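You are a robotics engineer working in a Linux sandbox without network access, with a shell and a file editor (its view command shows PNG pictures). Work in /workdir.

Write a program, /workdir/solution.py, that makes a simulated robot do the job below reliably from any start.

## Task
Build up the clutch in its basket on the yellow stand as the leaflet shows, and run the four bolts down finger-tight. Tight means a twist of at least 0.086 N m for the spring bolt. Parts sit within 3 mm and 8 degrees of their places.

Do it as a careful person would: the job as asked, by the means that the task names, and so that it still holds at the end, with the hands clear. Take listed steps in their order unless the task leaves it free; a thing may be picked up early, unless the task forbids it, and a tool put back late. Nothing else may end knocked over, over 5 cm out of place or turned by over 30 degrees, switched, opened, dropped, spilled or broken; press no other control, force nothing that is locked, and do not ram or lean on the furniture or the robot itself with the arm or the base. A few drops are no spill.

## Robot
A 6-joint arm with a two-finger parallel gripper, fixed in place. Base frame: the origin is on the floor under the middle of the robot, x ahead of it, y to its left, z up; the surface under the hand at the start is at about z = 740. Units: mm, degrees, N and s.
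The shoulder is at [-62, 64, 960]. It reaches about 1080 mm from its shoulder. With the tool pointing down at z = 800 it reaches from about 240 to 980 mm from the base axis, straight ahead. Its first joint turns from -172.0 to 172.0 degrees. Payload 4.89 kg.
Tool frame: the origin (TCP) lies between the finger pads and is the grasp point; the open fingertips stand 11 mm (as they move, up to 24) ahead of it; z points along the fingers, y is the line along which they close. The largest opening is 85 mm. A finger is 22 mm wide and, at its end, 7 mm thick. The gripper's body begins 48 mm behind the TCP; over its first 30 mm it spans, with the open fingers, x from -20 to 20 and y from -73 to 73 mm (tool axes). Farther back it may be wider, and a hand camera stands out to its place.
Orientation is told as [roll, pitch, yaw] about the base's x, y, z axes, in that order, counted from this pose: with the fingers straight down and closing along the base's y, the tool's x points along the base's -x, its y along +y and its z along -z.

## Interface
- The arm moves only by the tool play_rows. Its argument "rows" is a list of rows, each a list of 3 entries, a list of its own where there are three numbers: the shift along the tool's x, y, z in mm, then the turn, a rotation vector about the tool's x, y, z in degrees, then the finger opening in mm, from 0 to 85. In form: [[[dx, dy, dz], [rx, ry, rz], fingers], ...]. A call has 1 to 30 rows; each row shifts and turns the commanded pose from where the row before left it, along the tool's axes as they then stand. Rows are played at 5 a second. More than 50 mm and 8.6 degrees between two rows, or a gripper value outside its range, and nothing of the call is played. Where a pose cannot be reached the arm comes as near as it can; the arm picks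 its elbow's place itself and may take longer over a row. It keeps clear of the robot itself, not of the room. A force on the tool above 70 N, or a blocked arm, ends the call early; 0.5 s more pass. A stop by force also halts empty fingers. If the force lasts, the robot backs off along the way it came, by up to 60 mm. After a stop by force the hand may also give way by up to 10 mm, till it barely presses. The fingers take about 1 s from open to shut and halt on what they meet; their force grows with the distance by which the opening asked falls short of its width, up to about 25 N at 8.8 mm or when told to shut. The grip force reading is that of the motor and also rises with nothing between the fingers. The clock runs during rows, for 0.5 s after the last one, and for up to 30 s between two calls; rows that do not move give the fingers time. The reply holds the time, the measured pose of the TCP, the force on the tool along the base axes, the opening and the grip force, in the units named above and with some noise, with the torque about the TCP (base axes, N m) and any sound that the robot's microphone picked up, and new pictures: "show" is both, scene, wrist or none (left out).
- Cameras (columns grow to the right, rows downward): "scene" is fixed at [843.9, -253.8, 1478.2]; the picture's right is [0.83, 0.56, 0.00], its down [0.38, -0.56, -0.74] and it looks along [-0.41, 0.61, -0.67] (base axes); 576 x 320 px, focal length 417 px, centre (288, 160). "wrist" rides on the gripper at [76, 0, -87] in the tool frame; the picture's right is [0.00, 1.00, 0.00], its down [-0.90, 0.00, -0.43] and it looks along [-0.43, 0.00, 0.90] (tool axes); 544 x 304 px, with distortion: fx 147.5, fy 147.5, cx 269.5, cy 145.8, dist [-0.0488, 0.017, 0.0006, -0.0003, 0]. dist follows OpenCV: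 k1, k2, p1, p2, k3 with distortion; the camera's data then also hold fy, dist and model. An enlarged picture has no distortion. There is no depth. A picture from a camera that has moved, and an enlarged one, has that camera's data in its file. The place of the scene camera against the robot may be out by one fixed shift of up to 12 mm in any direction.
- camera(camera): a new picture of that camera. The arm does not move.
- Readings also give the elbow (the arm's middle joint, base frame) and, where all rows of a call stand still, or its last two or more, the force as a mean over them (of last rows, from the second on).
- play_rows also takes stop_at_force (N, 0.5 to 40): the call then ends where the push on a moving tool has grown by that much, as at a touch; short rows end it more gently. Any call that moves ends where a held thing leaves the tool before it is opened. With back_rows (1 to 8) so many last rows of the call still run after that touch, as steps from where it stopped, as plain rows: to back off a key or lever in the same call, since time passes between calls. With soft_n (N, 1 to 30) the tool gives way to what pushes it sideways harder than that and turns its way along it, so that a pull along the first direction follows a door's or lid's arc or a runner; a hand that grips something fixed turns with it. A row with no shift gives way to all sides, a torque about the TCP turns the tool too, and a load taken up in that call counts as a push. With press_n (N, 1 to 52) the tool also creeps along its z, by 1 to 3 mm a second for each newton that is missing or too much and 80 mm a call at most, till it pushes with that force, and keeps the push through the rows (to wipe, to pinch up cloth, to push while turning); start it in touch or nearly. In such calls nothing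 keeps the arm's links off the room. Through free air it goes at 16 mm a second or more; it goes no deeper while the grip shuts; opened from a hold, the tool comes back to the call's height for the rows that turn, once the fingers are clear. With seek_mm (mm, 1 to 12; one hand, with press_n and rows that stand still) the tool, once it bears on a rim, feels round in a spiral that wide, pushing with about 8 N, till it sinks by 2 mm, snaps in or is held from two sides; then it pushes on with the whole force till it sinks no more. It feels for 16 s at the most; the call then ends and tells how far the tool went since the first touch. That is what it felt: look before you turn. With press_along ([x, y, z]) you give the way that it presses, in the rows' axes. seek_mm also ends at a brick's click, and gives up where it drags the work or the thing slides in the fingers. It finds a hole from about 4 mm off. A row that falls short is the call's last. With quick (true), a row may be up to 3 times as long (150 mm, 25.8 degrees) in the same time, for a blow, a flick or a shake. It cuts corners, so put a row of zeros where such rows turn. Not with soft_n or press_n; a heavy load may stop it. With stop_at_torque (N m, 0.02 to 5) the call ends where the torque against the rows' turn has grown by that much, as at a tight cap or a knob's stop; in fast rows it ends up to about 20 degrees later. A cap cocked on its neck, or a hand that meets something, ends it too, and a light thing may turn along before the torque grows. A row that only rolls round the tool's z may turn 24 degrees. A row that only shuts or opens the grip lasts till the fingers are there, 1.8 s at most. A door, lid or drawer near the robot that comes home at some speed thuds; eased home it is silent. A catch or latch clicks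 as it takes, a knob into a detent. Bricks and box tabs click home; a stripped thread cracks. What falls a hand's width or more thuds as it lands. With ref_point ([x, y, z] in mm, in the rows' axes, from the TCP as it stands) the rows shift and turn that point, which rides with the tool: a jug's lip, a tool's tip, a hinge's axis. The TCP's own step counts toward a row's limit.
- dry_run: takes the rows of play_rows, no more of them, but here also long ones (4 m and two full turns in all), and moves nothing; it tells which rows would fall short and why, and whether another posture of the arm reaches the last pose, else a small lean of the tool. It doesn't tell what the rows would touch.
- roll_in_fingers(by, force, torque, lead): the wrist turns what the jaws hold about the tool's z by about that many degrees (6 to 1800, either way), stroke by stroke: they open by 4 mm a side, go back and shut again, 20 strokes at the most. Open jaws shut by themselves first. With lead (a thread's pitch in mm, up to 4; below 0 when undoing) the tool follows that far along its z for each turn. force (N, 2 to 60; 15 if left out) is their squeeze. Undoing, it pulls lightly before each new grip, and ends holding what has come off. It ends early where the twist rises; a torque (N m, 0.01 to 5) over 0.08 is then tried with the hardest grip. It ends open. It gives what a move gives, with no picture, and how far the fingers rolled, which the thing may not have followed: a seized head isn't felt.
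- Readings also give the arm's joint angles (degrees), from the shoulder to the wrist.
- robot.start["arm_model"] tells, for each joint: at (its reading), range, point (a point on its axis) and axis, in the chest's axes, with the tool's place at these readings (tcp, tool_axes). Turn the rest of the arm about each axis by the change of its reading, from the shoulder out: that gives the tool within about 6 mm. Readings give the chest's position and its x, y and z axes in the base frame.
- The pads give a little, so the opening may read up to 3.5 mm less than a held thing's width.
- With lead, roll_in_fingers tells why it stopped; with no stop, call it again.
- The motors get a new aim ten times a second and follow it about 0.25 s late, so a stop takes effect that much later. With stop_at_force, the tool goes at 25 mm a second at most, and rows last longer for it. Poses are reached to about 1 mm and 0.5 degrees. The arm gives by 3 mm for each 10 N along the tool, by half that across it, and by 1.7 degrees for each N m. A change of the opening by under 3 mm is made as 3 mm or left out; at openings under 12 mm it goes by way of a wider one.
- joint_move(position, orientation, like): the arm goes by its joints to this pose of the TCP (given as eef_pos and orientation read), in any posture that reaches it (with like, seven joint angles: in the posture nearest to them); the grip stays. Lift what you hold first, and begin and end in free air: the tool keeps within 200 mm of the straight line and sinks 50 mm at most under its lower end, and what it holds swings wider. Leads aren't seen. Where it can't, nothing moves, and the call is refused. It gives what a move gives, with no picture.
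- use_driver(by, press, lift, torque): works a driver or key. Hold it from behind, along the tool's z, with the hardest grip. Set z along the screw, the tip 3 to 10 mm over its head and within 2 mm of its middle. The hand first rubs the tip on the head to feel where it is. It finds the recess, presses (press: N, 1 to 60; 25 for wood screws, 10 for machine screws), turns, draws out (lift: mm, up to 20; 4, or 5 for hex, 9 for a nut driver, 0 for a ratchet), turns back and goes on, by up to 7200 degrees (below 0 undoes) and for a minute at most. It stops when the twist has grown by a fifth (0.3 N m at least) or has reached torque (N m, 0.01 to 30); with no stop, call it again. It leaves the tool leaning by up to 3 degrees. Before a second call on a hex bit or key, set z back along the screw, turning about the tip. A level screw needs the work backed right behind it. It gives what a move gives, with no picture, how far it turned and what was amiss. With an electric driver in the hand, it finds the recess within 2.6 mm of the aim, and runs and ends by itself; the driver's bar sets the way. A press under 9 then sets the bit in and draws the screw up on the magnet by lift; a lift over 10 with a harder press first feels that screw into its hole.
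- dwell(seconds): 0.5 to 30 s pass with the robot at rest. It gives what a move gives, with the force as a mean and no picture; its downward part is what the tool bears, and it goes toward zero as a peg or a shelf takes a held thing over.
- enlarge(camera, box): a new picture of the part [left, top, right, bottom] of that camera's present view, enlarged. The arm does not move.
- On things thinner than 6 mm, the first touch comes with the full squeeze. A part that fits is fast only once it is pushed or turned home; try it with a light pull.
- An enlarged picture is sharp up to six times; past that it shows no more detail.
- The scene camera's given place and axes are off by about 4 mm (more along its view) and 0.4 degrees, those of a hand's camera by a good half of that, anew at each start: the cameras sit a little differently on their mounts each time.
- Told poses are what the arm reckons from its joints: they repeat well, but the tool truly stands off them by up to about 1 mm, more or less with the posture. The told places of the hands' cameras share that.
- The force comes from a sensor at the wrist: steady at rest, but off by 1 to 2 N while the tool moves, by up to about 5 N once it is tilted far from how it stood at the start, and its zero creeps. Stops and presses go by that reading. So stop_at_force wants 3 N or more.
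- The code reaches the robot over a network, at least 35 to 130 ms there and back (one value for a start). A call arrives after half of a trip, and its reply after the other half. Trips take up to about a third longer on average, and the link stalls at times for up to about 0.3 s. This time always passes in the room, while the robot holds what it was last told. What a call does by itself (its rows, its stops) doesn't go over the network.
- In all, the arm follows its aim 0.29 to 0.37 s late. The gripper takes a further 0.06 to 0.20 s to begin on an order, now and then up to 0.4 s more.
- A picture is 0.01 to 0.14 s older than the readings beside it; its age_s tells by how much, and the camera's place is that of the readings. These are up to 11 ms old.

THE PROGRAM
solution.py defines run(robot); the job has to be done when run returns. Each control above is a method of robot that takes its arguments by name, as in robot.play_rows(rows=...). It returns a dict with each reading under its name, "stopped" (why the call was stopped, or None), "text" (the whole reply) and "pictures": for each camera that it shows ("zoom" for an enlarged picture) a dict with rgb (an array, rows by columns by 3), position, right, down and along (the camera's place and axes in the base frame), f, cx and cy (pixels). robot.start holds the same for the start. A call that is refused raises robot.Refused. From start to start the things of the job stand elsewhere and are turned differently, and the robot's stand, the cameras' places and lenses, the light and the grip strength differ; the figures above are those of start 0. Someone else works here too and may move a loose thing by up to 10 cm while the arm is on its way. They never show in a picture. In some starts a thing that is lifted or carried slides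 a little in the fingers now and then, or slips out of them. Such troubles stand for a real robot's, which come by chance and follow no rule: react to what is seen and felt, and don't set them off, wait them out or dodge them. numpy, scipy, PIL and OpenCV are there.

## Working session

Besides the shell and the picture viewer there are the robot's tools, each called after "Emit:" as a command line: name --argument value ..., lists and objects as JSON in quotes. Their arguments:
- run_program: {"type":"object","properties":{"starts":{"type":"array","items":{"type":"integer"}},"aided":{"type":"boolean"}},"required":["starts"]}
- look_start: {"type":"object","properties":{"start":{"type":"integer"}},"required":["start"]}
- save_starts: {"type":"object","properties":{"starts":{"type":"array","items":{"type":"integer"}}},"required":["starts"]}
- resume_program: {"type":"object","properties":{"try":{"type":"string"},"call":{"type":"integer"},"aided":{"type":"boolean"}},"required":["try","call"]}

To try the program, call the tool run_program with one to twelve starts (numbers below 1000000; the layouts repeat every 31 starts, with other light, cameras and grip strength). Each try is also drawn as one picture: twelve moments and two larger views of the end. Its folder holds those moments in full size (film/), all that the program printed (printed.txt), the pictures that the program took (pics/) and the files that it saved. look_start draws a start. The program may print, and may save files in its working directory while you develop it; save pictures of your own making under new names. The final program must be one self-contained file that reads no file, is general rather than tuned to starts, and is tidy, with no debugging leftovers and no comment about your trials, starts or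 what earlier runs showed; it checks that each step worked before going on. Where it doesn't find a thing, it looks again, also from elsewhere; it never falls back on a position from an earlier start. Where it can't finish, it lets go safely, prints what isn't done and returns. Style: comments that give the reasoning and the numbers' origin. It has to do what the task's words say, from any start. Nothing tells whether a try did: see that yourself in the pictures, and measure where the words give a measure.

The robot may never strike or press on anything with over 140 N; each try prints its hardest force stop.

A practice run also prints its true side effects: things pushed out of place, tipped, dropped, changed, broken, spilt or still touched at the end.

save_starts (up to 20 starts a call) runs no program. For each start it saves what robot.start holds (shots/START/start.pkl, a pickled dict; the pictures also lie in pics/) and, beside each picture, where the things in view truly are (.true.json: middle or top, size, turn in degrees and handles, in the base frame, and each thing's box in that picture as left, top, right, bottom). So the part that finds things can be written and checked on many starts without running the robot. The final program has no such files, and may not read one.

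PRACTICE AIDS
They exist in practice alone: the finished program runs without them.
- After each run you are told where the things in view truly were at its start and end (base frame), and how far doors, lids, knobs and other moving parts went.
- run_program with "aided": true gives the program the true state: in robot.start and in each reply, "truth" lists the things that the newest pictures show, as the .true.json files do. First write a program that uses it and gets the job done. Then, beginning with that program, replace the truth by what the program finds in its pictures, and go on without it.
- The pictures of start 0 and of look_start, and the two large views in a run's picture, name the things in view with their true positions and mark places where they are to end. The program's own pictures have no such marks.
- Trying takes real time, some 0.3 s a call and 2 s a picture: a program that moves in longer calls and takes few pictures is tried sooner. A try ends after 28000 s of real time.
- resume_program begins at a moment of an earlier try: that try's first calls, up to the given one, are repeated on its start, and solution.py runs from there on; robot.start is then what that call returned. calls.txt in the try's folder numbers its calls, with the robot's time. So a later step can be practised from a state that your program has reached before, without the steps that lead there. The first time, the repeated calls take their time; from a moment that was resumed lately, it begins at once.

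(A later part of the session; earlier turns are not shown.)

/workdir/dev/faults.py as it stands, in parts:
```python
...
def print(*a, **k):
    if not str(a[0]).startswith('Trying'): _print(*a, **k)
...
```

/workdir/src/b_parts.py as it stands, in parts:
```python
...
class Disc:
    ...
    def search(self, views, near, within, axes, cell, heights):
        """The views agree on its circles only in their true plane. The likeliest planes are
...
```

```bash
cd /workdir; cat src/c_bench.py
```

```text
# ---------------------------------------------------------------- the bench

CRUISE = TABLE + 140.0       # the empty hand's height on the way, with the fingertips 27 mm over the clutch
EYE_LEVEL = TABLE + 207.0    # the camera's least height for a close look: the fingertips then pass the clutch

# The camera with its bracket, and the wrist's flange, in the tool frame.
UPPER_BOXES = np.array([([38, -32, -118], [102, 32, -74]), ([-45, -45, -242], [45, 45, -100])], float)
# Extra room wanted round each of hand_boxes and UPPER_BOXES: the pads' place is known best.
ALLOWANCE = np.array([5, 0, 0, 1, 3, 3, 0, 0, 1, 3, 3, 7, 10], float)


class Sighting:
    """Something that looks like a loose part."""

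    def __init__(self, kind, spot, score):
        self.kind, self.spot, self.score = kind, spot, score

    def envelope(self):
        """The room that it may take up, to within the sighting's error."""
        kind = self.kind
        radius, top = kind.radius + (4 if isinstance(kind, Turned) else 2), TABLE + 11 + kind.height
        crown = POST_CIRCLE + 6 if kind is HUB else 0
        return self.spot * [1, 1, 0] + shell([(0, TABLE + 19), (radius, TABLE + 19), (crown, top)], spacing=5)


def board_fixtures(left):
    """Points on a board's edge and on what is fixed to it, in the board's frame. The left one has
    three pairs of rails and the washer's pedestal; the right one two pairs and nine pegs."""
    points = [repeated(4, line([BOARD_HALF, -BOARD_HALF, BOARD_TOP], [BOARD_HALF, BOARD_HALF, BOARD_TOP], 150))[:, :3]]
    for x, y in [(-75, 75), (-75, -75), (75, 75)] if left else [(75, 75), (75, -75)]:
        points += [sheet([x - 52, y + rail - 3, 17], 104 * X, 6 * Y, 3) for rail in (-25, 25)]
    if left:
        points.append(shell([(12, 17), (10, 17), (10, 21), (0, 21)]))
    else:
        for i in (-1, 0, 1):
            for j in (-1, 0, 1):
                radius, top = [(8.0, 23), (7.0, 25), (5.5, 17)][abs(i) + abs(j)]
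                points.append(shell([(radius, 11), (radius, top), (0, top)], (48 * i - 75, 48 * j - 75), 1.5))
    return np.vstack(points)


STAND_BODY = np.vstack([sheet([-75, -75, 13], 150 * X, 150 * Y, 3),
                        *[shell([(6, 17), (0, 17)], screw) for screw in product((-64, 64), repeat=2)],
                        shell([(69, GEAR_TOP), (59, FLOOR), (59, RIM), (53.5, RIM), (53.5, FLOOR)], spacing=2.5),
                        shell([(53, FLOOR), (11, FLOOR), (11, SHAFT_TOP), (0, SHAFT_TOP)], spacing=4)])


def best_square(plan, layer, seen, half, yaws, inset, allowed=1.0):
    """Score and pose of the square whose rim, inset wide, best has the layer inside and not outside."""
    x, y = plan.offsets(1.45 * half + 20)
    found = []
    for yaw in yaws:
        c, s = heading(yaw)[:2]
        out = np.maximum(np.abs(c * x + s * y), np.abs(c * y - s * x)) - half
        score = plan.mean(layer, seen, (out < 0) & (out > -inset)) - plan.mean(layer, seen, (out > 0) & (out < 14))
        i, j = np.unravel_index((score * allowed).argmax(), score.shape)
        found.append((score[i, j], level([*plan.xy[i, j], TABLE], yaw)))
    return max(found, key=lambda t: t[0])


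class Bench:
    """What stands where, and how to get about among it."""

    def __init__(self, arm, eyes):
        self.arm, self.eyes = arm, eyes
        self.stand = self.frame = None       # frame: at the stand, x along the boards, y toward the leaflet
        self.boards, self.fixed, self.leaflet = [], np.empty((0, 3)), np.empty((0, 3))
        self.loose, self.doubted = [], []    # sightings: those believed, and those that led to nothing
        self.fitted = []                     # (kind, pose in the stand's frame)
        self.surveys = 0
        self.outdated = False                # things may have moved since the last survey
        self.astray = False                  # the part in turn may lie on the clutch or against it

    # ---- getting about

    def camera_at(self, eye, yaw, lean=0.0):
        """The tool pose that puts the camera at eye."""
        R = pointing(yaw, lean)
        return pose(eye - R @ CAMERA_AT, R)

    def stops(self, goal, height):
        """The corners of a way to goal, at that height or over it. Places beside the leaflet
        are left and reached straight from the front."""
        far = apart(self.arm.p, goal[:3, 3]) > 150
        ends = [shifted(T, max(0.0, height - T[2, 3]) * Z) for T in (self.arm.aim, goal)]
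        fronts = [shifted(T, -far * max(0.0, carry(inverse(self.frame), T[:3, 3])[1] - 40) * self.frame[:3, 1])
                  for T in ends]
        return [ends[0], *fronts, ends[1]]

    def travel(self, goal):
        """Up, across and down, unless it is a short way high over the bench."""
        short = apart(self.arm.p, goal[:3, 3]) < 150 and min(self.arm.p[2], goal[2, 3]) > CRUISE - 25
        self.arm.move(*([] if short else self.stops(goal, CRUISE)), goal)

    def haul(self, goal, grip):
        """Carries a part to goal no higher than need be, so that it hasn't far to fall if it slips:
        40 mm over the boards, which clears all that lies flat, and 9 mm over anything taller."""
        arm, stops = self.arm, self.stops(goal, 0.0)
        tall = self.obstacles((arm.p + goal[:3, 3]) / 2)
        tall = tall[tall[:, 2] > TABLE + 40]
        tree = cKDTree(tall[:, :2])
        load = np.vstack([carry(grip.H, grip.kind.body[::5])]
                         + [corners_of(*box) for box in np.vstack([hand_boxes(grip.width), UPPER_BOXES])])

        def height(T):
            points = np.vstack([carry(T, load), arm.wrist(T)[0] - 60 * Z])
            below = [tall[near, 2].max(initial=TABLE + 40) for near in tree.query_ball_point(points[:, :2], 25)]
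            return T[2, 3] + max(0.0, (below - points[:, 2]).max() + 9)
        way = stops[:1] + [arm.within_reach(T) for a, b in zip(stops, stops[1:]) for T in arm.leg(a, b, 25)]
        heights = np.maximum.accumulate([height(T) for T in way + way[-1:]])[1:]      # it climbs a row early
        arm.move(*[shifted(T, (z - T[2, 3]) * Z) for T, z in zip(way, heights)], goal)

    @property
    def stack(self):
        """How high the basket is filled."""
        return max([FLOOR] + [T[2, 3] + kind.face for kind, T in self.fitted if isinstance(kind, Disc)])

    def ground(self, points):
        """The height of the table, board, stand or stack under each point."""
        height = np.zeros(np.shape(points)[:-1])
        for T, half, top in [(board, BOARD_HALF, BOARD_TOP) for board in self.boards] + [(self.stand, 75, STAND_TOP)]:
            height[(np.abs(carry(inverse(T), points)[..., :2]) < half).all(-1)] = top
        height[np.linalg.norm((points - self.stand[:3, 3])[..., :2], axis=-1) < 54] = self.stack
        return self.stand[2, 3] + height

    def obstacles(self, near, leave_out=lambda sighting: False):
        clutch = np.vstack([STAND_BODY] + [carry(T, kind.body) for kind, T in self.fitted])
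        points = np.vstack([self.fixed, self.leaflet, carry(self.stand, clutch)]
                           + [s.envelope() for s in self.loose if not leave_out(s)])
        # Only tall things matter beyond the fingers' reach, as the hand leans by 63 degrees at most.
        distance = np.hypot(*(points - near)[:, :2].T)
        return points[(distance < 400) & (points[:, 2] - TABLE > 0.25 * (distance - 130))]

    def clearance(self, T, openings, points):
        """By how much the hand at T, at these openings, stays clear of the points and the ground."""
        wrist, beyond = self.arm.wrist(T)
        if beyond is not None or wrist[:, 2].min() < TABLE + 125:      # its housings are up to 60 mm in radius
            return -np.inf
        if angle_between(wrist[2] - wrist[0], T[:3, 0]) > 150:         # the last joint has +-175 degrees
            return -np.inf
        local, tall = carry(inverse(T), points), points[points[:, 2] > TABLE + 55][::5]
        least = np.linalg.norm(tall[:, None] - wrist, axis=2).min(initial=np.inf) - 70
        local = local[(np.abs(local[:, :2]) < 125).all(1) & (local[:, 2] < 37)]
        for opening in openings:
            for (low, high), allowance in zip(np.vstack([hand_boxes(opening), UPPER_BOXES]), ALLOWANCE):
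                corners = carry(T, corners_of(low, high))
                if (corners[:, 2] - self.ground(corners)).min() < allowance + 0.3:
                    return -np.inf
                gaps = np.maximum(low - local, local - high)
                gaps = gaps[gaps.max(1) < allowance + 12]
                if len(gaps):
                    inside = np.minimum(gaps.max(1), 0)
                    least = min(least, (np.linalg.norm(np.maximum(gaps, 0), axis=1) + inside).min() - allowance)
                if least < -1:
                    return least
        return least

    # ---- finding the stand, the boards and the leaflet

    def spot_stand(self, view):
        """Where a yellow ring of the stand's size surrounds something that isn't yellow; else None."""
        plan = Plan(self.arm.shoulder, 1100, 4.0)
        yellow, seen = plan.lay([view], TABLE + STAND_TOP, lambda v: v.hue["gold"])
        rim, middle, beyond = (plan.mean(yellow, seen, plan.band(*r)) for r in ((68, 82), (0, 50), (112, 130)))
        peaks = plan.peaks(rim - 2 * middle - 2 * beyond, 0.05, 100)
        return np.append(peaks[0][1], TABLE) if peaks else None

    def stand_guesses(self):
        """From the scene camera first, then from the hand camera looking all round."""
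        arm = self.arm
        yield self.spot_stand(View(arm.robot.start["pictures"]["scene"]))
        for turn in (0, -90, 90, -160):
            arm.move(pose(arm.p, pointing(arm.azimuth(arm.p) + turn)))
            yield self.spot_stand(self.eyes.look(arm.p - 300 * Z, 1000))
            yield self.spot_stand(View(arm.robot.camera(camera="scene")["pictures"]["scene"]))

    def stand_near(self, guess):
        """Looks down on the guess from 430 mm. Returns the stand's pose, a wide and a near view; else None."""
        self.arm.move(self.camera_at(guess + 430 * Z, self.arm.azimuth(guess)))
        wide = self.eyes.look(guess, 1000)
        guess = self.spot_stand(wide)
        if guess is not None:
            view, plan = self.eyes.look(guess, 150), Plan(guess, 140, 1.5)
            score, stand = best_square(plan, *plan.lay([view], TABLE + STAND_TOP, lambda v: v.hue["gold"]),
                                       75, range(0, 90, 2), 6)
            if score > 0.3:
                return stand, wide, view
        return None

    def follow_stand(self):
        """The stand is not fixed to the table. Finds it again, with what is in it, in case it has been shifted."""
        self.arm.rise(max(0.0, CRUISE + 60 - self.arm.p[2]), step=35)
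        found = self.stand_near(self.stand[:3, 3])
        if not found:
            raise Trouble("the yellow stand is lost from sight")
        stand, _, view = found
        yaw = yaw_of(self.stand)
        stand = level([*stand[:2, 3], self.stand[2, 3]], yaw + wrap(yaw_of(stand) - yaw, 90))
        stand, share = fit([view], STAND_EDGES, stand, [5, 5, 0.01, 0.01, 0.01, 3], (5, 3, 1.5))
        # From this far one view is good to 2 mm, which is worse than the calibration.
        if share > 0.35 and (apart(stand[:3, 3], self.stand[:3, 3]) > 2.5 or abs(wrap(yaw_of(stand) - yaw)) > 1.5):
            self.stand = stand

    def find_stand(self):
        arm, eyes = self.arm, self.eyes
        arm.opening = 85.0
        arm.rise(max(0.0, TABLE + 340 - arm.p[2]), step=35)      # the leaflet stands 270 mm high
        looks = (self.stand_near(guess) for guess in self.stand_guesses() if guess is not None)
        found = next(filter(None, looks), None)
        if not found:
            raise Trouble("the yellow stand was not found")
        stand, wide, view = found
        floor = view.sample(view.smooth, view.project(carry(stand, arc(25, FLOOR)[None, :, :3])))
        eyes.white = np.median(floor[0], axis=0)
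        # The boards lie to the stand's sides, and the robot stands in front of it.
        wood = materials(wide.smooth, eyes.white)["wood"]

        def boards_beside(frame):
            points = carry(frame, np.vstack([sheet([x, -130, BOARD_TOP], 200 * X, 200 * Y, 10) for x in (-360, 160)]))
            points = points[wide.sees(points)]
            return wide.sample(wood, wide.project(points)[None]).mean() if len(points) else 0.0
        frames = [stand @ level((0, 0, 0), yaw) for yaw in range(0, 360, 90)]
        self.frame = max((F for F in frames if carry(inverse(F), arm.shoulder)[1] < 0), key=boards_beside)
        self.stand = self.frame
        self.calibrate()

    def calibrate(self):
        """Finds how the hand camera sits on its mount, together with the stand's pose, from five
        views with the hand turned and leaning. A touch on the shaft ties the heights to the fingertips."""
        arm, eyes, views = self.arm, self.eyes, []
        top, azimuth = carry(self.stand, SHAFT_TOP * Z), arm.azimuth(self.stand[:3, 3])
        for turn, lean, height, back in ((0, 0, 230, 0), (-100, 0, 150, 0), (100, 0, 150, 0),
                                         (50, 22, 130, 110), (-40, -18, 160, 20)):
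            arm.move(self.camera_at(top + height * Z - back * heading(azimuth + turn), azimuth + turn, lean))
            views.append(eyes.look(top - 25 * Z, 85))
        arm.opening = 0.0
        arm.move(pose(top + 90 * Z, pointing(azimuth)), pose(top + 36 * Z, pointing(azimuth)))
        if not arm.feel(-20 * Z, gently=20):
            raise Trouble("the shaft was not where the pictures showed it")
        table = arm.p[2] - tip_reach(0) - SHAFT_TOP
        arm.opening = 17.0
        arm.rise(70, step=12)
        fingers = eyes.look(arm.p - 20 * Z, 30)

        edges = np.vstack([STAND_EDGES, SHAFT_EDGES])
        x = np.r_[np.zeros(6), self.stand[:3, 3], yaw_of(self.stand)]

        def misses(x):
            # The priors are the stated errors of the mount, and the touch's 0.2 mm.
            parts = [x[:3] / 3, x[3:6] / 0.3, np.full(25, (x[8] - table) / 1.0)]
            for view, points, target, normal in matches:
                view.mend(x[:6])
                parts.append(((view.project(carry(level(x[6:9], x[9]), points)) - target) * normal).sum(1))
            return np.concatenate(parts)
        for reach in (14, 8, 5, 3, 2, 2):
            matches = []
            for view in views:
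                view.mend(x[:6])
                seen = edges[view.sees(carry(level(x[6:9], x[9]), edges[:, :3]))]
                target, normal, found = find_edges(view, placed(level(x[6:9], x[9]), seen), reach)
                matches.append((view, seen[found, :3], target[found], normal[found]))
            x = least_squares(misses, x, loss="cauchy", f_scale=max(0.4, reach / 6)).x
        if np.median(np.abs(misses(x))) > 0.6:
            raise Trouble("the views of the stand do not agree")
        eyes.mount, self.stand = x[:6], level(x[6:9], x[9])
        fingers.mend(eyes.mount)
        eyes.find_pads(fingers)

    def find_furniture(self, views):
        plan = Plan(self.frame[:3, 3], 620, 3.0)
        local = carry(inverse(self.frame), plan.points(TABLE))
        wood, seen = plan.lay(views, TABLE + BOARD_TOP, lambda v: v.hue["wood"])
        self.boards, fixed, yaws = [], [], yaw_of(self.frame) + np.arange(-30, 31, 2)
        for side in (-1, 1):
            allowed = np.hypot(local[..., 0] - 270 * side, local[..., 1]) < 190
            score, board = best_square(plan, wood, seen, BOARD_HALF, yaws, 14, allowed)
            if score < 0.4:
                raise Trouble("a board was not found")
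            board[2, 3] = self.stand[2, 3]
            board, _ = fit(views, BOARD_EDGES, board, [9, 9, 0.01, 0.01, 0.01, 3], (8, 4, 2, 1.5))
            self.boards.append(board)
            fixed.append(carry(board, board_fixtures(side < 0)))
        self.fixed = np.vstack(fixed)
        self.frame = level(self.stand[:3, 3], bearing(self.boards[0][:3, 0] + self.boards[1][:3, 0]))

        # The leaflet's foot is a 425 mm line with white paper behind it and none before it.
        paper, seen = plan.lay(views, TABLE, lambda v: v.hue["grey"])
        allowed = (np.abs(local[..., 0]) < 250) & (local[..., 1] > 90) & (local[..., 1] < 330)
        x, y = plan.offsets(260)
        found = []
        for yaw in yaw_of(self.frame) + np.arange(-30, 31, 2):
            c, s = heading(yaw)[:2]
            along, behind = np.abs(c * x + s * y), c * y - s * x
            inside = (along < 212) & (behind > 0) & (behind < 12)
            around = (along < 240) & (np.abs(behind) < 12) & ~inside
            score = allowed * (plan.mean(paper, seen, inside) - plan.mean(paper, seen, around))
            found += [(peak, level([*xy, TABLE], yaw)) for peak, xy in plan.peaks(score, 0.3, 200)[:1]]
        if found:      # it leans back by 145 mm over its height of 265 mm
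            foot = max(found, key=lambda t: t[0])[1]
            self.leaflet = carry(foot, sheet([-220, -3, 0], 440 * X, np.array([0, 148, 272]), 8))

    # ---- finding the parts

    def survey(self):
        """Looks the bench over from four places, which differ from one survey to the next,
        and lists the loose parts."""
        views, yaw = [], yaw_of(self.frame)
        if abs(wrap(yaw - self.arm.azimuth(self.stand[:3, 3]))) > 90:
            yaw += 180
        x_shift, y_shift = ((0, -20), (110, -100), (-90, 30), (60, -170))[self.surveys % 4]
        self.surveys += 1
        stops = [carry(self.frame, [x + x_shift, y_shift, 0]) for x in (-390, -130, 130, 390)]
        for stop in stops[::1 if apart(stops[0], self.arm.p) < apart(stops[-1], self.arm.p) else -1]:
            self.arm.opening = 85.0
            self.travel(self.camera_at(stop + 330 * Z - 40 * heading(yaw), yaw))
            middle = stop - y_shift * self.frame[:3, 1]
            views += [self.eyes.look(middle + aside * self.frame[:3, 1], 140) for aside in (-140, 130)]
        if not len(self.fixed):
            self.find_furniture(views)
        self.list_parts(views)
        self.outdated = False

    def list_parts(self, views):
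        """The best sightings of each kind that is still to be fitted. Large parts come first,
        since their holes and shadows can pass for small ones."""
        self.loose = []
        for kind in KINDS:
            left = kind.count - sum(fitted is kind for fitted, _ in self.fitted)
            if left:
                sightings = [s for view in views for s in self.sightings(kind, view)]
                for sighting in sorted(sightings, key=lambda s: -s.score):
                    listed = sum(s.kind is kind for s in self.loose)
                    if listed < left and not self.explained(sighting):
                        self.loose.append(sighting)

    def sightings(self, kind, view):
        height, width = view.rgb.shape[:2]
        plan = Plan(view.at_height([width / 2, height / 2], TABLE), 330, 2.0 if kind.radius > 30 else 1.5)
        z = TABLE + 17
        if kind in (BOLT, PIN):      # the stand has the one's colour and its gear the other's
            plan.blind = np.abs(carry(inverse(self.stand), plan.points(z))[..., :2]).max(2) < 79
        for score, xy in plan.peaks(kind.rate(plan, view, z), kind.least, max(9, kind.radius / 2)):
            # A steep view tells the place better than a slanting one.
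            yield Sighting(kind, np.append(xy, z), score * -view.ray(view.project([*xy, z]))[2] * self.trust(kind, xy))

    def trust(self, kind, spot):
        """Falls with each time that a sighting there has led to nothing."""
        return 0.4 ** sum(other.kind is kind and apart(other.spot, spot) < 12 for other in self.doubted)

    def explained(self, sighting):
        """Whether a sighting is nothing new: listed already, the clutch or the leaflet."""
        kind, spot = sighting.kind, sighting.spot
        for other in self.loose:
            solid = other.kind in (WASHER, HUB, PLATE)
            if (other.kind is kind or solid) and apart(spot, other.spot) < max(15, other.kind.radius):
                return True
        if len(self.leaflet):
            along, back = unit(self.leaflet[1] - self.leaflet[0]), spot - self.leaflet[0]
            depth = back @ np.cross(Z, along)
            if depth > -8 and -0.6 * depth < back @ along < 440 + 0.6 * depth:
                return True
        x, y, _ = carry(inverse(self.frame), spot)
        return abs(x) > 620 or abs(y) > 400 or np.hypot(x, y) < (70 if kind is SPRING else 45)

    def next_sighting(self, kind):
        """Takes the likeliest part of that kind off the list; one that has gone astray comes first."""
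        stray = self.search_clutch(kind) if self.astray else None
        if stray:
            return stray
        if self.outdated or not any(s.kind is kind for s in self.loose):
            self.survey()
        sighting = max((s for s in self.loose if s.kind is kind), key=lambda s: s.score, default=None)
        self.astray = sighting is None
        if sighting is None:
            self.doubted = []
            raise Trouble("no %s is in sight" % kind.name)
        self.loose.remove(sighting)
        return sighting

    def search_clutch(self, kind):
        """A sighting of a part that lies on the clutch or against it, where a survey is blind; else None."""
        centre = carry(self.stand, (self.stack + 20) * Z)
        views = self.close_views(centre, 150 if isinstance(kind, Disc) else 110)
        if isinstance(kind, Disc):
            T, share = kind.locate(views, centre, self.ground, within=105)
            found = [Sighting(kind, carry(T, kind.middle), share)] if share > kind.sure else []
        else:
            plan = Plan(centre, 100, 1.5)
            found = [Sighting(kind, np.append(xy, z), score) for z in TABLE + np.arange(8, 100, 6)
                     for score, xy in plan.peaks(sum(kind.rate(plan, view, z) for view in views) / 3, kind.least, 9)]
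        for sighting in found:
            sighting.score *= self.trust(kind, sighting.spot)
        return max((s for s in found if s.score > 0.25), key=lambda s: s.score, default=None)

    def look(self, point, radius):
        """A view without the colours of the stand, its gear and the small parts that have been fitted."""
        view = self.eyes.look(point, radius)
        clutch = view.cover(carry(self.stand, arc(56, RIM)[:, :3]))
        for hue, points in (("gold", corners_of([-77, -77, 0], [77, 77, STAND_TOP + 1])),
                            ("dark", shell([(71, STAND_TOP), (71, GEAR_TOP), (60, RIM)], spacing=6))):
            view.hue[hue] *= 1 - view.cover(carry(self.stand, points)) * (1 - clutch)
        for kind, T in self.fitted:
            if isinstance(kind, Turned):
                swollen = kind.middle + 1.15 * (kind.body - kind.middle)
                view.hue[kind.hue] *= 1 - view.cover(carry(self.stand @ T, swollen))
        return view

    def close_views(self, point, window):
        """Three views of a point, from its sides and from the near side. The hand is turned to keep
        clear of the leaflet, and tipped about the point where the arm can't reach over it."""
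        arm, options = self.arm, []
        points, across = self.obstacles(point), heading(bearing(point - arm.shoulder) + 90)
        above = np.append(point[:2], max(EYE_LEVEL, point[2] + 180))
        ways = product((0, 12, -12, 24, -24, -34, -44), (0, -45, 45, -90, 90, -135, 135))
        for tip, turn in sorted(ways, key=lambda way: abs(way[0]) + abs(way[1]) / 8):
            yaw = arm.azimuth(point) + turn
            tipped = pose(point, spin(tip * across)) @ pose(-point)
            poses = [tipped @ self.camera_at(above + aside * heading(yaw + 90) - back * heading(yaw), yaw)
                     for aside, back in ((-85, 0), (0, 70), (85, 0))]
            options.append((min(self.clearance(T, [85.0], points) for T in poses), poses))
            if options[-1][0] > 6:
                break
        room, poses = max(options, key=lambda option: option[0])
        if room < 0:
            raise Trouble("there is no room to look")
        views = []
        for T in poses[::1 if apart(poses[0][:3, 3], arm.p) < apart(poses[-1][:3, 3], arm.p) else -1]:
            arm.opening = 85.0
            self.travel(T)
            views.append(self.look(point, window))
        return views

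    def neighbours(self, kind, T, views):
        """Points that all views show in a small part's colour, other than those of the part at T."""
        middle = carry(T, kind.height / 2 * Z)
        plan = Plan(middle, kind.window, 1.5)
        points = np.vstack([plan.points(z).reshape(-1, 3) for z in np.arange(3, 38, 2.0) + self.stand[2, 3]])
        points = points[points[:, 2] > self.ground(points)]
        found = []
        for other in (SPRING, BOLT, PIN):
            keep = points
            if other is not SPRING:      # shadows, the stand and the washer share the others' colours
                spots = [s.spot for s in self.loose if s.kind is other] + [np.zeros(3)]
                keep = keep[cKDTree(np.array(spots)[:, :2]).query(keep[:, :2])[0] < 22]
            votes = np.zeros(len(keep))
            for view in views:
                pixels = np.clip(view.project(keep).round().astype(int), 0, np.array(view.rgb.shape[1::-1]) - 1)
                shown = other.mask(view, middle)[pixels[:, 1], pixels[:, 0]] > 0.5
                seen = view.sees(keep)
                votes += np.where(seen, np.where(shown, 1, -9), 0)
            found.append(keep[votes >= 2])
        found = np.vstack(found)
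        # The views leave a peak over the part itself; it lies within the part's outline from above.
        own = cKDTree(carry(T, kind.body)[:, :2]).query(found[:, :2])[0] < 2.5
        if isinstance(kind, Turned):
            hull = cv2.convexHull(np.float32(carry(T, kind.body)[:, :2]))
            own |= np.array([cv2.pointPolygonTest(hull, xy, True) > -1.5 for xy in found[:, :2].tolist()], bool)
        return found[~own]

    def free_spots(self, near):
        """Places on the boards with at least 35 mm of bare wood all round, the nearest good ones first."""
        points = np.vstack([self.fixed, carry(self.stand, STAND_BODY)] + [s.envelope() for s in self.loose])
        spots = np.vstack([carry(board, sheet([-110, -110, BOARD_TOP], 220 * X, 220 * Y, 12)) for board in self.boards])
        room = cKDTree(points[:, :2]).query(spots[:, :2])[0]
        merit, chosen = np.minimum(room, 60) - 0.03 * np.linalg.norm(spots - near, axis=1), []
        for i in np.argsort(-merit):
            if room[i] > 35 and len(chosen) < 3 and all(apart(spots[i], other) > 60 for other in chosen):
                chosen.append(spots[i])
        return chosen
```

```bash
cd /workdir; cat src/b_parts.py
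```

```text
# ---------------------------------------------------------------- the parts
# All sizes were measured in enlarged pictures. A part's frame has its origin in the middle
# of its underside and z along its axis; the stand's and the boards' origins lie on the table.

TABLE = 740.0
BOARD_HALF, BOARD_TOP = 150.0, 9.0
STAND_TOP, GEAR_TOP, FLOOR, SHAFT_TOP, RIM = 12.0, 22.0, 26.0, 46.0, 52.0      # heights over the table
POST_CIRCLE, POST_TOP, DRUM_TOP = 26.0, 47.0, 21.0                             # the hub's measures

PLAY = 2.5       # how far off its seat a seated part may seem to be; one that has caught stands 6 mm high or more

POSTS = [POST_CIRCLE * heading(yaw) for yaw in range(45, 360, 90)]

BOARD_EDGES = repeated(4, line([BOARD_HALF, -145, BOARD_TOP], [BOARD_HALF, 145, BOARD_TOP], 40))
STAND_EDGES = repeated(4, line([74.6, -70, STAND_TOP], [74.6, 70, STAND_TOP], 20))
SHAFT_EDGES = repeated(4, line([5.45, -4, SHAFT_TOP], [5.45, 4, SHAFT_TOP], 8))
POST_EDGES = repeated(4, *[arc(r, POST_TOP, 16, (POST_CIRCLE, 0)) for r in (3.15, 4.5)], first=45)
BOSS_EDGES = np.vstack([arc(10.2, 22, 24), arc(5.4, 22, 16)])


def shell(profile, centre=(0, 0), spacing=2.0):
    """Points on the surface that a profile [(radius, z), ...] sweeps about the vertical."""
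    stations = [line([r0, 0, z0], [r1, 0, z1], int(np.hypot(r1 - r0, z1 - z0) / spacing))[:, [0, 2]]
                for (r0, z0), (r1, z1) in zip(profile, profile[1:])]
    return np.vstack([arc(r, z, int(2 * np.pi * r / spacing) + 1, centre)[:, :3]
                      for r, z in np.vstack([profile] + stations)])


def sheet(corner, a, b, spacing=2.0):
    """Points on the parallelogram that the vectors a and b span from corner."""
    s, t = np.meshgrid(*[np.linspace(0, 1, int(np.linalg.norm(v) / spacing) + 2) for v in (a, b)])
    return corner + np.outer(s, a) + np.outer(t, b)


class Grip:
    """A way to hold a part. H is the part's pose in the tool frame, width its width between
    the pads and opening the one to come down with. Only a hold for_seat serves to fit the part."""

    def __init__(self, kind, part, tool, width, opening, merit=0.0, for_seat=True, rough=False):
        self.kind, self.part, self.tool, self.H = kind, part, tool, inverse(tool) @ part
        self.width, self.opening, self.merit, self.for_seat, self.rough = width, opening, merit, for_seat, rough
        self.beyond = 0.0      # how much deeper the fingers may go, to find the top that the part lies on
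        self.shut = 0.0        # the opening asked for to hold it


def pinches(kind, T):
    """Holds on whatever of a small part sticks out, good enough to carry it to a better place as it lies.
    The pads have to cover a widest place, with its two sides facing each other, or it would squirt out."""
    grips, middle = [], carry(T, kind.middle)
    for yaw, lean in product(range(0, 360, 15), (0, -30, 30, -45, 42, -58)):
        R = pointing(yaw, lean)
        body = (carry(T, kind.body) - middle) @ R
        for aside, depth in product((0, -5, 5, -9, 9, -13, 13, -17, 17), (5, 3, 1.5, -2, -5, -7.5)):
            within = np.minimum(11 - np.abs(body[:, 0] - aside), depth - body[:, 2])
            held = body[within > 1.2]
            width = np.ptp(held[:, 1]) if len(held) else 0
            if width > 5 and np.ptp(body[within > -0.8, 1]) < width + 0.6:
                left, right = (held[side > side.max() - 0.3].mean(0) for side in (-held[:, 1], held[:, 1]))
                skew = np.hypot(*(right - left)[[0, 2]]) / width
                if skew < 0.5:
                    tool = pose(middle + R @ [aside, (left[1] + right[1]) / 2, depth - tip_reach(width)], R)
                    merit = 0.3 * depth - 0.2 * abs(aside) - 3 * skew - 0.01 * abs(lean)
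                    grips.append(Grip(kind, T, tool, width, width + 6, merit, for_seat=False, rough=True))
    return grips


class Disc:
    """A large round part. It is spotted by its circles and colours and placed by its edges."""
    window = 85.0            # how much of the surroundings a close look shows
    period = 45.0            # it looks the same after a turn by this
    least, count = 0.4, 1    # the lowest score worth a close look (a clear view gives about 1); how many there are
    steepest = 57            # leaning on the basket
    sure = 0.55              # the share of its edges that tells it (0.7 and up) from clutter (up to 0.5)
    rests, rolls, leans = (), (0,), (0 * Y, 6 * Y, -6 * Y, 12 * Y, -12 * Y)

    @property
    def middle(self):
        return self.face * Z

    def rate(self, plan, view, z, zones=None):
        """zones: (colour, inner and outer radius, its share that counts nothing, and fully)."""
        rgb, seen = plan.lay([view], z, lambda v: v.smooth)
        score = np.maximum(plan.circles(rgb, seen, self.circles), 0)
        for hue, inner, outer, low, high in self.zones[:zones]:
            score *= ramp(plan.mean(plan.warp(view, z, view.hue[hue]), seen, plan.band(inner, outer)), low, high)
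        return score

    def refit(self, views, T, spread, reaches=(3.0, 1.5, 0.8, 0.5)):
        return fit(views, self.edges, T, spread, reaches)

    def snap(self, views, T, spread):
        return self.refit(views, T, spread, (2.0, 1.0, 0.5))

    def rough_grips(self, T):
        return []

    def from_above(self, T, tips, yaw, width, merit=0.0):
        """Holds along the part's axis, with the shut fingertips about the part's point tips.
        At the limits of the arm's reach the hand has to lean a little."""
        return [Grip(self, T, T @ pose(tips, pointing(yaw) @ spin(lean)) @ pose(-tip_reach(width) * Z),
                     width, width + 10, merit - 0.6 * np.linalg.norm(lean)) for lean in self.leans]

    def thin_grips(self, T, point, yaw, width):
        """On its rails or pedestal the fingertips reach well below a thin part. If it has come
        to lie on a bare top, they go down till they touch that, and squeeze lightly: the full
        squeeze makes it jump out from between the very tips."""
        grips = self.from_above(T, point + 0.6 * Z, yaw, width, -4.0)
        for grip in grips:
            grip.beyond, grip.shut = 2.5, width - 3.5
        return grips + [grip for depth in (2, 1) for grip in self.from_above(T, point - depth * Z, yaw, width, depth)]

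    def locate(self, views, near, ground, within=28.0):
        """Pose and share. It is sought lying level first and, failing that, tilted."""
        found = self.search(views, near, within, [Z], self.radius / 40, np.arange(-16, 17, 4.0))
        if found[1] < 0.7:
            axes = [axis for axis in directions(8) if angle_between(axis, Z) < self.steepest]
            found = best([found, self.search(views, near, within, axes, self.radius / 22, np.arange(-24, 25, 6.0))])
        return found

    def search(self, views, near, within, axes, cell, heights):
        """The views agree on its circles only in their true plane. The likeliest planes are
        fitted to the edges that run all round; then the turn is tried in small steps."""
        guesses = []
        for axis in axes:
            plan = Plan(near, self.radius + within, cell, axis)
            for z in heights + near[2]:
                score = sum(self.rate(plan, view, z, zones=1) for view in views)
                guesses += [(plan.tipped @ pose([*xy, z - self.face]), s) for s, xy in plan.peaks(score, 0.1, 10)[:1]]
        fits = [fit(views, self.rims, T, [3, 3, 4, 5, 5, 0.01], (4, 2, 1)) for T in distinct(guesses, 14)]
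        tries = [self.refit(views, T @ level((0, 0, 0), yaw), [1, 1, 1, 1, 1, 4], (2, 1))
                 for T in distinct(fits, 3) for yaw in np.arange(0, self.period, 3.0)]
        return best([(pose(near), 0.0)] + [self.refit(views, T, [3, 3, 4, 5, 5, 4], (1.5, 0.8, 0.5))
                                           for T in distinct(tries, 4)])


class Washer(Disc):
    name, radius, height, face = "thrust washer", 19.0, 2.0, 2.0
    window, period, steepest = 45.0, 1.0, 81
    circles, zones = (11.3, 18.95), [("wood", 13, 17, 0.9, 0.5), ("red", 0, 17, 0.2, 0.05)]
    rims = edges = np.vstack([arc(18.95, 2), arc(11.3, 2, 36)])
    body = shell([(11.3, 2), (19, 2), (19, 0)], spacing=1.2)

    def grips(self, T):
        """Across its rim. Between the basket's wall and the shaft that takes a narrow opening, off the middle."""
        grips = []
        for yaw in range(0, 360, 15):
            grips += self.thin_grips(T @ level((0, 0, 0), yaw), 0 * Z, 90, 38.0)
            for aside in (-7, 7):
                for grip in self.thin_grips(T @ level((0, 0, 0), yaw), aside * Y, 90, 38.0):
                    grip.opening, grip.merit = 43.0, grip.merit - 9
                    grips.append(grip)
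        return grips

    def rough_grips(self, T):
        return pinches(self, T) if tilt_of(T) > 25 else []


class Hub(Disc):
    name, radius, height, face = "hub", 52.0, POST_TOP, 4.0
    period, rolls = 90.0, (0, -2, 2, -4, 4)      # a fit can catch on the wrong ones of the posts' circles
    circles, zones = (52.0,), [("grey", 43, 50, 0.3, 0.7), ("grey", 0, 36, 0.4, 0.7)]
    rims = np.vstack([arc(52, 4, 64), arc(34.9, DRUM_TOP, 48)])
    edges = np.vstack([rims, POST_EDGES])
    body = np.vstack([shell([(0, 4), (52, 4)], spacing=4), shell([(35, DRUM_TOP), (42, DRUM_TOP)], spacing=3)]
                     + [shell([(5.5, 22), (5.5, POST_TOP), (3, POST_TOP)], post[:2]) for post in POSTS])

    def grips(self, T):
        """Across two opposite posts, 16 mm down from their tops."""
        return [grip for yaw in range(45, 360, 90) for grip in self.from_above(T, (POST_TOP - 16) * Z, yaw, 63.0)]


class Ring(Disc):
    leans, rolls = Disc.leans + (5 * X, -5 * X), (0, -2.5, 2.5)
    sure = 0.67      # the basket's rim and the hub's ribs together pass for 0.6 of a ring

    @property
    def rims(self):
        return np.vstack([arc(r, self.face, 64) for r in self.circles])

    def refit(self, views, T, spread, reaches=(3.0, 1.5, 0.8, 0.5)):
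        """In the basket the edges of the rings below show too, so the face has to be the right one:
        70 % of a friction plate's looks like lining, and none of a steel plate's."""
        T, share = Disc.refit(self, views, T, spread, reaches)
        face = carry(T, arc(47.7, self.face, 96)[:, :3])
        lining = np.concatenate([view.sample(view.hue["lining"], view.project(face)[None])[0, view.sees(face)]
                                 for view in views])
        return T, share * ramp(abs(lining.sum() / max(1, len(lining)) - self.lining), 0.45, 0.25)

    def grips(self, T):
        """A ring is wider than the hand opens, so its wall is pinched, at a tab or a notch.
        The inner pad, 22 mm wide, bears on the bore with its two edges."""
        inner = np.sqrt(self.circles[0] ** 2 - 11 ** 2)
        return [grip for yaw in range(0, 360, 45) for side in (-90, 90) for grip in self.thin_grips(
            T, (inner + self.radius) / 2 * heading(yaw + side), yaw, self.radius - inner)]


class FrictionPlate(Ring):
    name, radius, height, face = "friction plate", 59.3, 3.0, 3.0
    circles, count, lining = (42.7, 52.7), 3, 0.7
    edges = np.vstack([arc(42.7, 3, 64), repeated(
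        8, arc(52.7, 3, 6, span=(9, 36)), line([59.3, -5, 3], [59.3, 5, 3]),
        *[line([54, y, 3], [58.5, y, 3], 3) for y in (-5.77, 5.77)])])
    body = shell([(42.7, 3), (52.7, 3)], spacing=3)

    def rate(self, plan, view, z, zones=None):
        """By its lining, which covers 60 % of the ring: the grooves between the pads drown the circles."""
        layer, seen = plan.lay([view], z, lambda v: v.hue["lining"])
        ring, inside, outside = (plan.mean(layer, seen, plan.band(*r)) for r in ((43, 52.5), (33, 42), (54, 63)))
        return (ring - inside - outside) / 0.6


class SteelPlate(Ring):
    name, radius, height, face = "steel plate", 52.3, 2.0, 2.0
    circles, zones = (39.65, 52.3), [("grey", 43, 51, 0.3, 0.7), ("grey", 0, 36, 0.7, 0.4)]
    count, lining = 2, 0.0
    edges = np.vstack([arc(52.3, 2, 64), repeated(
        8, arc(39.65, 2, 6, span=(9, 36)), line([42.7, -3, 2], [42.7, 3, 2]),
        *[line([40, y, 2], [42.2, y, 2], 3) for y in (-4.05, 4.05)])])
    body = shell([(39.7, 2), (52.3, 2)], spacing=3)


class PressurePlate(Disc):
    name, radius, height, face = "pressure plate", 52.0, 22.0, 8.0
    period = 90.0
    circles, zones = (52.0,), [("blue", 0, 50, 0.2, 0.6)]
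    rims = np.vstack([arc(52, 8, 64), BOSS_EDGES])
    edges = np.vstack([rims, repeated(4, arc(6.3, 8, 16, (POST_CIRCLE, 0)), first=45)])
    body = shell([(52, 8), (11, 8), (11, 22), (5, 22)], spacing=3)

    def grips(self, T):
        """By the boss, with the fingers between the holes so that the posts pass them."""
        return [grip for yaw in range(0, 360, 90) for grip in self.from_above(T, 11 * Z, yaw, 22.0)]


class Turned:
    """A small turned part that may lie any way. It is spotted by its colour and placed by its
    outline. pieces: its convex lengths, each as (number of sides, [(radius, z), ...])."""
    window, period, least, sure = 45.0, 15.0, 0.3, 0.47
    gaps, rolls, creases = 0.0, (0,), np.empty((0, 6))

    def __init__(self):
        self.middle = self.height / 2 * Z
        self.corners = [np.vstack([arc(r, z, sides)[:, :3] for r, z in profile]) for sides, profile in self.pieces]
        self.planes = [ConvexHull(corners).equations for corners in self.corners]
        self.body = np.vstack([shell(profile, spacing=1.5) for _, profile in self.pieces])

    def rate(self, plan, view, z):
        """Its colour on the spot, less (by the weight alone) that colour round about."""
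        layer, seen = plan.lay([view], z, lambda v: v.hue[self.hue])
        small = 1.0
        if self.hue == "gold":      # a patch far larger than four bolts is some other yellow thing
            _, patches, stats, _ = cv2.connectedComponentsWithStats(np.uint8(layer * seen > 0.3))
            small = stats[patches, cv2.CC_STAT_AREA] * plan.cell ** 2 < 2000
        return (plan.mean(layer * small, seen, plan.band(0, 8))
                - self.alone * plan.mean(layer, seen, plan.band(17, 26), least=0.2))

    def mask(self, view, point):
        """The part's colour, with the gaps between a spring's coils closed."""
        side = 2 * int(self.gaps * view.scale(point) / 2) + 1
        return cv2.morphologyEx(view.hue[self.hue], cv2.MORPH_CLOSE,
                                cv2.getStructuringElement(cv2.MORPH_ELLIPSE, (side, side)))

    def hulls(self, view, T):
        """Each piece's outline, as points of the part and as pixels."""
        pixels = [view.project(carry(T, corners)).astype(np.float32) for corners in self.corners]
        orders = [cv2.convexHull(uv, returnPoints=False)[:, 0] for uv in pixels]
        return [(corners[order], uv[order]) for corners, uv, order in zip(self.corners, pixels, orders)]

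    def crossed(self, view, T, edges, both_ways):
        """For which edge points the line of sight runs through the part: in front of the
        point, or with both_ways anywhere. Grazing it by under 0.2 mm doesn't count."""
        rays, crossed = unit(carry(inverse(T), view.eye) - edges[:, :3]), False
        for planes in self.planes:
            slope = rays @ planes[:, :3].T + 1e-9
            at = -(edges[:, :3] @ planes[:, :3].T + planes[:, 3] + 0.2) / slope
            enter, leave = np.where(slope < 0, at, -1e9).max(1), np.where(slope > 0, at, 1e9).min(1)
            crossed = crossed | (enter < leave) & (both_ways | (leave > 0))
        return crossed

    def rims(self, view, T):
        return np.vstack([loop(points) for points, _ in self.hulls(view, T)])

    def outline(self, view, T):
        edges = self.rims(view, T)
        return edges[~self.crossed(view, T, edges, True)]

    def visible(self, view, T):
        edges = np.vstack([self.rims(view, T), self.creases])
        return edges[~self.crossed(view, T, edges, False)]

    def refit(self, views, T, spread, reaches=(3.0, 1.5, 0.8)):
        """First to the colour's outline, which nothing else imitates, then to the sharper edges."""
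        masks = [self.mask(view, carry(T, self.middle)) for view in views]
        T, share = fit(views, self.outline, T, spread, reaches, masks, self.middle, close=0.7)
        if not len(self.creases):
            return T, share
        T, sharp = fit(views, self.visible, T, spread, (1.2, 0.8, 0.5), about=self.middle)
        return T, (share + sharp) / 2

    def snap(self, views, T, spread):
        """From close by. The sharp edges alone are better where more of its colour lies behind it."""
        if not len(self.creases):
            return self.refit(views, T, spread, (2.0, 1.0, 0.6))
        return fit(views, self.visible, T, spread, (1.5, 0.8, 0.5), about=self.middle)

    def template(self, view, T, middle, scale):
        """Weights, on a millimetre grid, that reward colour inside the outline and none round it."""
        fine = np.zeros((147, 147), np.uint8)
        for _, uv in self.hulls(view, T):
            cv2.fillConvexPoly(fine, np.int32(16 * (3 * (uv - middle) / scale + 73)), 1, shift=4)
        inside = cv2.resize(np.float32(fine), (49, 49), interpolation=cv2.INTER_AREA)
        around = cv2.dilate(inside, np.ones((5, 5))) - inside
        return inside / (2 * self.radius * self.height) - 0.15 * around / around.sum()

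    def locate(self, views, near, ground):
        """Pose and share. Each direction of the axis gives a template that is slid over the views;
        the best few are fitted. Poses that float over the ground or sink into it are marked down."""
        steps = np.arange(-15, 15.1, 1.5)
        spots = near + np.stack(np.meshgrid(steps, steps, np.arange(-18, 18.1, 1.5)), -1).reshape(-1, 3)
        floors, crops = ground(spots), []
        for view in views:
            scale, middle = view.scale(near), view.project(near)
            grid = middle + scale * np.dstack(np.meshgrid(np.arange(-55, 56), np.arange(-55, 56)))
            crop = view.sample(cv2.GaussianBlur(self.mask(view, near), (0, 0), scale / 2), grid)
            crops.append((view, scale, middle, 2 * crop - 1))

        def merit(R, spots, floors):
            T, total = pose(near - R @ self.middle, R), 0.0
            for view, scale, middle, crop in crops:
                response = cv2.matchTemplate(crop, self.template(view, T, middle, scale), cv2.TM_CCORR)
                total = total + view.sample(response, (view.project(spots) - middle)[None] / scale + 31)[0]
            gap = spots[:, 2] + ((self.body - self.middle) @ R[2]).min() - floors
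            gap[(floors > TABLE + RIM) & (gap > 1)] = 1      # on the pressure plate it may rest on other parts
            return (total / len(views) - 0.15 * ramp(np.abs(gap - 1), 2.5, 7)
                    - 0.3 * ramp(np.hypot(*(spots - near)[:, :2].T), 10, 22))

        tries = []
        for axis in directions(15):
            R = swing(Z, axis)
            merits = merit(R, spots, floors)
            tries.append((merits.max(), pose(spots[merits.argmax()] - R @ self.middle, R)))
        chosen, fits = [], []
        for _, T in sorted(tries, key=lambda t: -t[0]):
            if len(chosen) < 5 and all(angle_between(T[:3, 2], other[:3, 2]) > 25 for other in chosen):
                chosen.append(T)
        for first in chosen:
            for roll in self.rolls:
                T, share = self.refit(views, first @ level((0, 0, 0), roll), [3, 3, 3, 12, 12, 12], (3, 2, 1.2, 0.8))
                spot = carry(T, [self.middle])
                fits.append((share + merit(T[:3, :3], spot, ground(spot))[0], T, share))
        return max(fits, key=lambda t: t[0])[1:]

    def grips(self, T):
        """Holds across the axis, with the fingers closing on the level and the hand leaning
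        in the upright plane through the axis. The pads are slid about over each length that
        can be held; a hold counts by how much of that length they cover."""
        tilt, axis, grips = tilt_of(T), T[:3, 2], []
        if tilt < 8:
            ways = [(yaw, lean) for yaw in range(0, 360, 15) for lean in (0, -15, 15, -30, 30, -45)]
            asides = (0, -4, 4, -8, 8)
        elif tilt > 172:
            ways, asides = [(yaw, lean) for yaw in range(0, 360, 45) for lean in (-50, -30, 0, 30)], (0, -4, 4)
        else:
            leans = [*range(-60, 41, 10), -min(tilt, 63), min(tilt, 40)]
            ways, asides = [(bearing(axis) + side, lean) for side in (0, 180) for lean in leans], range(-9, 10, 3)
        for rank, (low, high, width) in enumerate(self.holds):
            length = carry(T, np.outer(np.arange(low + 0.25, high, 0.5), Z))
            for yaw, lean in ways:
                R = pointing(yaw, lean)
                along = (length - length.mean(0)) @ R
                proud = (carry(T, self.body) - length.mean(0)) @ R
                proud = proud[np.abs(proud[:, 1]) > width / 2 + 1.2]          # such as the bolt's flange
                # The pads square the part up: its x comes to lie along their closing line.
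                held = unit(axis - (axis @ R[:, 1]) * R[:, 1])
                squared = np.array([R[:, 1], np.cross(held, R[:, 1]), held]).T
                part = pose(length.mean(0) - (low + high) / 2 * held, squared)
                askew = angle_between(-R[:, 2], held)
                for aside in asides:
                    for depth in self.depths:
                        covered = 0.5 * ((np.abs(along[:, 0] - aside) < 9.5) & (along[:, 2] < depth - 1.5)).sum()
                        fouls = (np.abs(proud[:, 0] - aside) < 11.8) & (proud[:, 2] < depth + 0.8)
                        if covered >= min(3.0, high - low) and not fouls.any():
                            tool = pose(length.mean(0) + R @ [aside, 0, depth - tip_reach(width)], R)
                            merit = (0.4 * min(covered, 7) - 0.06 * abs(aside) - 0.01 * (abs(lean) + askew)
                                     - 1.5 * rank)
                            grips.append(Grip(self, part, tool, width, 24.0, merit, rank == 0 and askew <= self.askew
                                              and abs(aside) <= self.aside and depth <= self.deepest))
        return grips

    def rough_grips(self, T):
        return pinches(self, T)


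def loop(points):
    """The edges of a closed polygon, a point every 1.3 mm or so."""
    return np.vstack([line(a, b, int(round(np.linalg.norm(b - a) / 1.3)))
                      for a, b in zip(points, np.roll(points, -1, 0))])


def directions(step):
    """Unit vectors all over the sphere, about step degrees apart."""
    return [np.sin(tilt) * heading(yaw) + np.cos(tilt) * Z for tilt in np.radians(np.arange(0, 181, step))
            for yaw in np.linspace(0, 360, max(1, int(360 / step * np.sin(tilt))), endpoint=False)]


# holds: (from, to, width) along the axis, the best first; only that one serves for fitting the
# part, and only with the hand at most askew degrees and aside millimetres off its axis.
# depths: how far the fingertips reach past a hold's middle; for fitting, up to deepest.
# rests: the tilts at which it stays when put down, from the most useful on.

class Spring(Turned):
    name, count, radius, height, hue, alone, gaps = "spring", 4, 8.8, 24.0, "red", 0.0, 3.5
    pieces = [(32, [(8.8, 0), (8.8, 24)])]
    holds, depths = [(14, 24, 17.6), (4, 20, 17.6)], (1, 3, 5, 7)
    askew, aside, deepest, rests = 8, 4, 7, (0, 90)

    def grips(self, T):
        """Either end may be the top."""
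        ends = (T, T @ pose(self.height * Z, spin(180 * X)))
        return [grip for end in ends if tilt_of(end) < 135 for grip in Turned.grips(self, end)]


class Bolt(Turned):
    name, count, radius, height, hue, alone = "bolt", 4, 9.4, 25.6, "gold", 2.0
    pieces = [(14, [(1.65, 0), (2.9, 1.65), (2.9, 13.9)]), (32, [(9.0, 13.9), (9.4, 15.1), (9.0, 16.4)]),
              (6, [(6.93, 16.4), (6.93, 25.6)])]
    creases, rolls = loop(arc(6.93, 25.6, 6)[:, :3]), (0, 20, 40)
    holds, depths = [(16.4, 25.6, 13.0), (13.9, 16.4, 18.8), (2, 13.5, 6.0)], (0, 1, 2, 3, 4.5, 6)
    askew, aside, deepest = 20, 4, 6
    # It lies on flange and tip at 63 degrees, but tips over onto its head if it lands hard,
    # so it is let go 2 degrees short of that, with the flange already down.
    rests = (65, 109)


class Pin(Turned):
    name, count, radius, height, hue, alone = "lifter pin", 1, 8.0, 22.0, "dark", 2.0
    pieces = [(16, [(2.8, 0), (4, 1.5), (4, 12)]), (32, [(8, 12), (8, 19.7), (6.8, 22)])]
    creases = arc(6.8, 22, 32)
    holds, depths = [(12, 21, 16.0), (2, 12, 8.0)], (0.5, 2, 3.5, 5)
    askew, aside, deepest, rests = 8, 0, 0.5, (0, 70)


WASHER, HUB, FRICTION, STEEL, PLATE = Washer(), Hub(), FrictionPlate(), SteelPlate(), PressurePlate()
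SPRING, BOLT, PIN = Spring(), Bolt(), Pin()
KINDS = [WASHER, HUB, FRICTION, STEEL, PLATE, SPRING, BOLT, PIN]
```

```bash
cd /workdir; python3 - <<'E'
import re,glob,numpy as np,collections
d=collections.defaultdict(list)
for f in sorted(glob.glob('runs/02[2-8]_*/log.txt')):
    for l in open(f):
        m=re.search(r'confirmed (.*?) \[.*? (\d\.\d\d) off \[([^\]]*)\]',l)
        if m:
            o=np.array(m.group(3).split(),float)
            d[m.group(1)].append((np.hypot(*o[:2]),o[2],float(m.group(2))))
for k,v in d.items():
    v=np.array(v); print(k,len(v),'xy max',np.sort(v[:,0])[-3:].round(1),'z',v[:,1].min(),v[:,1].max(),'share',np.sort(v[:,2])[:3])
E
grep -n "^PLAY" src/*.py; cat dev/faults.py | head -80
```

```text
thrust washer 19 xy max [1.6 1.7 1.8] z 0.3 1.4 share [0.83 0.86 0.87]
hub 17 xy max [0.7 0.7 0.8] z -0.2 0.3 share [0.75 0.76 0.77]
friction plate 49 xy max [0.9 0.9 1.1] z 0.1 1.1 share [0.7  0.7  0.72]
steel plate 32 xy max [1.  1.2 1.3] z 0.9 1.5 share [0.74 0.76 0.78]
pressure plate 16 xy max [0.9 1.1 1.3] z -0.1 0.8 share [0.77 0.77 0.78]
spring 64 xy max [1.5 1.8 4.8] z 0.1 1.9 share [0.98 1.   1.  ]
bolt 124 xy max [2.1 2.2 2.4] z -0.9 1.1 share [0.9  0.91 0.91]
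lifter pin 15 xy max [1.  1.  1.1] z 0.2 1.6 share [0.86 0.89 0.92]
src/b_parts.py:12:PLAY = 2.5       # how far off its seat a seated part may seem to be; one that has caught stands 6 mm high or more
# ---- fault injection (development only)
FAULTS=globals().get('FAULTS', {})
class F: done=set(); rng=None
def plan():
    if F.rng is None: F.rng=np.random.default_rng(Dbg.seed+SALT)
    i=Dbg.step
    if i in F.done or (i+Dbg.seed+SALT) % EVERY or i not in STEPS: return False
    F.done.add(i); return True
def drop(hand):
    arm=hand.arm; arm.fingers(arm.width+14); arm.fingers(0)
    raise Trouble('the part slipped out of the fingers (injected)')
_aim=Hand.aim
def aim(self, goals, height, mark, window):
    T=_aim(self, goals, height, mark, window)
    if not plan(): return T
    kind=self.held.kind; r=F.rng; mode=r.choice(['drop','drop','aside','yaw'] if isinstance(kind, Ring) else ['aside'])
    say('FAULT', kind.name, mode)
    if mode=='yaw':
        e=r.choice([-1,1])*r.uniform(3,14); d=r.normal(0,0.8,3)*[1,1,0]; say('  by', round(e,1), d)
        return shifted(T, d)@level((0,0,0), e)
    if mode=='aside':
        d=heading(r.uniform(0,360))*r.uniform(6,60); say('  by', d)
        self.arm.move(shifted(self.arm.aim, d+6*Z))
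    drop(self)
Hand.aim=aim
_attempt=Job.attempt
def attempt(self, step):
    t=_attempt(self, step)
    if t and Dbg.step > 10:
        say('GAVE UP', t); print('GAVE UP', Dbg.step, t); _attempt(self, self.hand.recover); self.bench.astray=self.bolt_in_post=False
        return None
    return t
Job.attempt=attempt
_print=print
def print(*a, **k):
    if not str(a[0]).startswith('Trying'): _print(*a, **k)
WAY=globals().get('WAY', False)
if WAY:
    Hand.aim=_aim
    _haul=Bench.haul
    def haul(self, goal, grip):
        if not plan(): return _haul(self, goal, grip)
        arm=self.arm; play=arm.play
        def cut(path, rest=1, **k):
            del arm.play
            n=int(F.rng.uniform(0, 0.85)*len(path)); play(path[:n], rest=0) if n else None
            say('FAULT way', grip.kind.name, n, 'of', len(path), arm.p.round())
            was=arm.opening; arm.opening=min(85, arm.width+14)
            try: play(path[n:n+2], rest=1)
            except Trouble: pass
            arm.fingers(was)
            raise Trouble('the part slipped out of the fingers (injected)')
        arm.play=cut
        return _haul(self, goal, grip)
    Bench.haul=haul
SHIFT=globals().get('SHIFT', ())
_fetch=Job.fetch
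def fetch(self, kind, seat):
    r=_fetch(self, kind, seat)
    if r and Dbg.step in SHIFT and ('s',Dbg.step) not in F.done:
        F.done.add(('s',Dbg.step)); g=np.random.default_rng(Dbg.seed+Dbg.step); d=heading(g.uniform(0,360))*g.uniform(4,25); y=g.uniform(-6,6)
        self.bench.stand=shifted(self.bench.stand,d)@level((0,0,0),y); say('FAULT stand', d.round(), round(y,1))
    return r
Job.fetch=fetch
```

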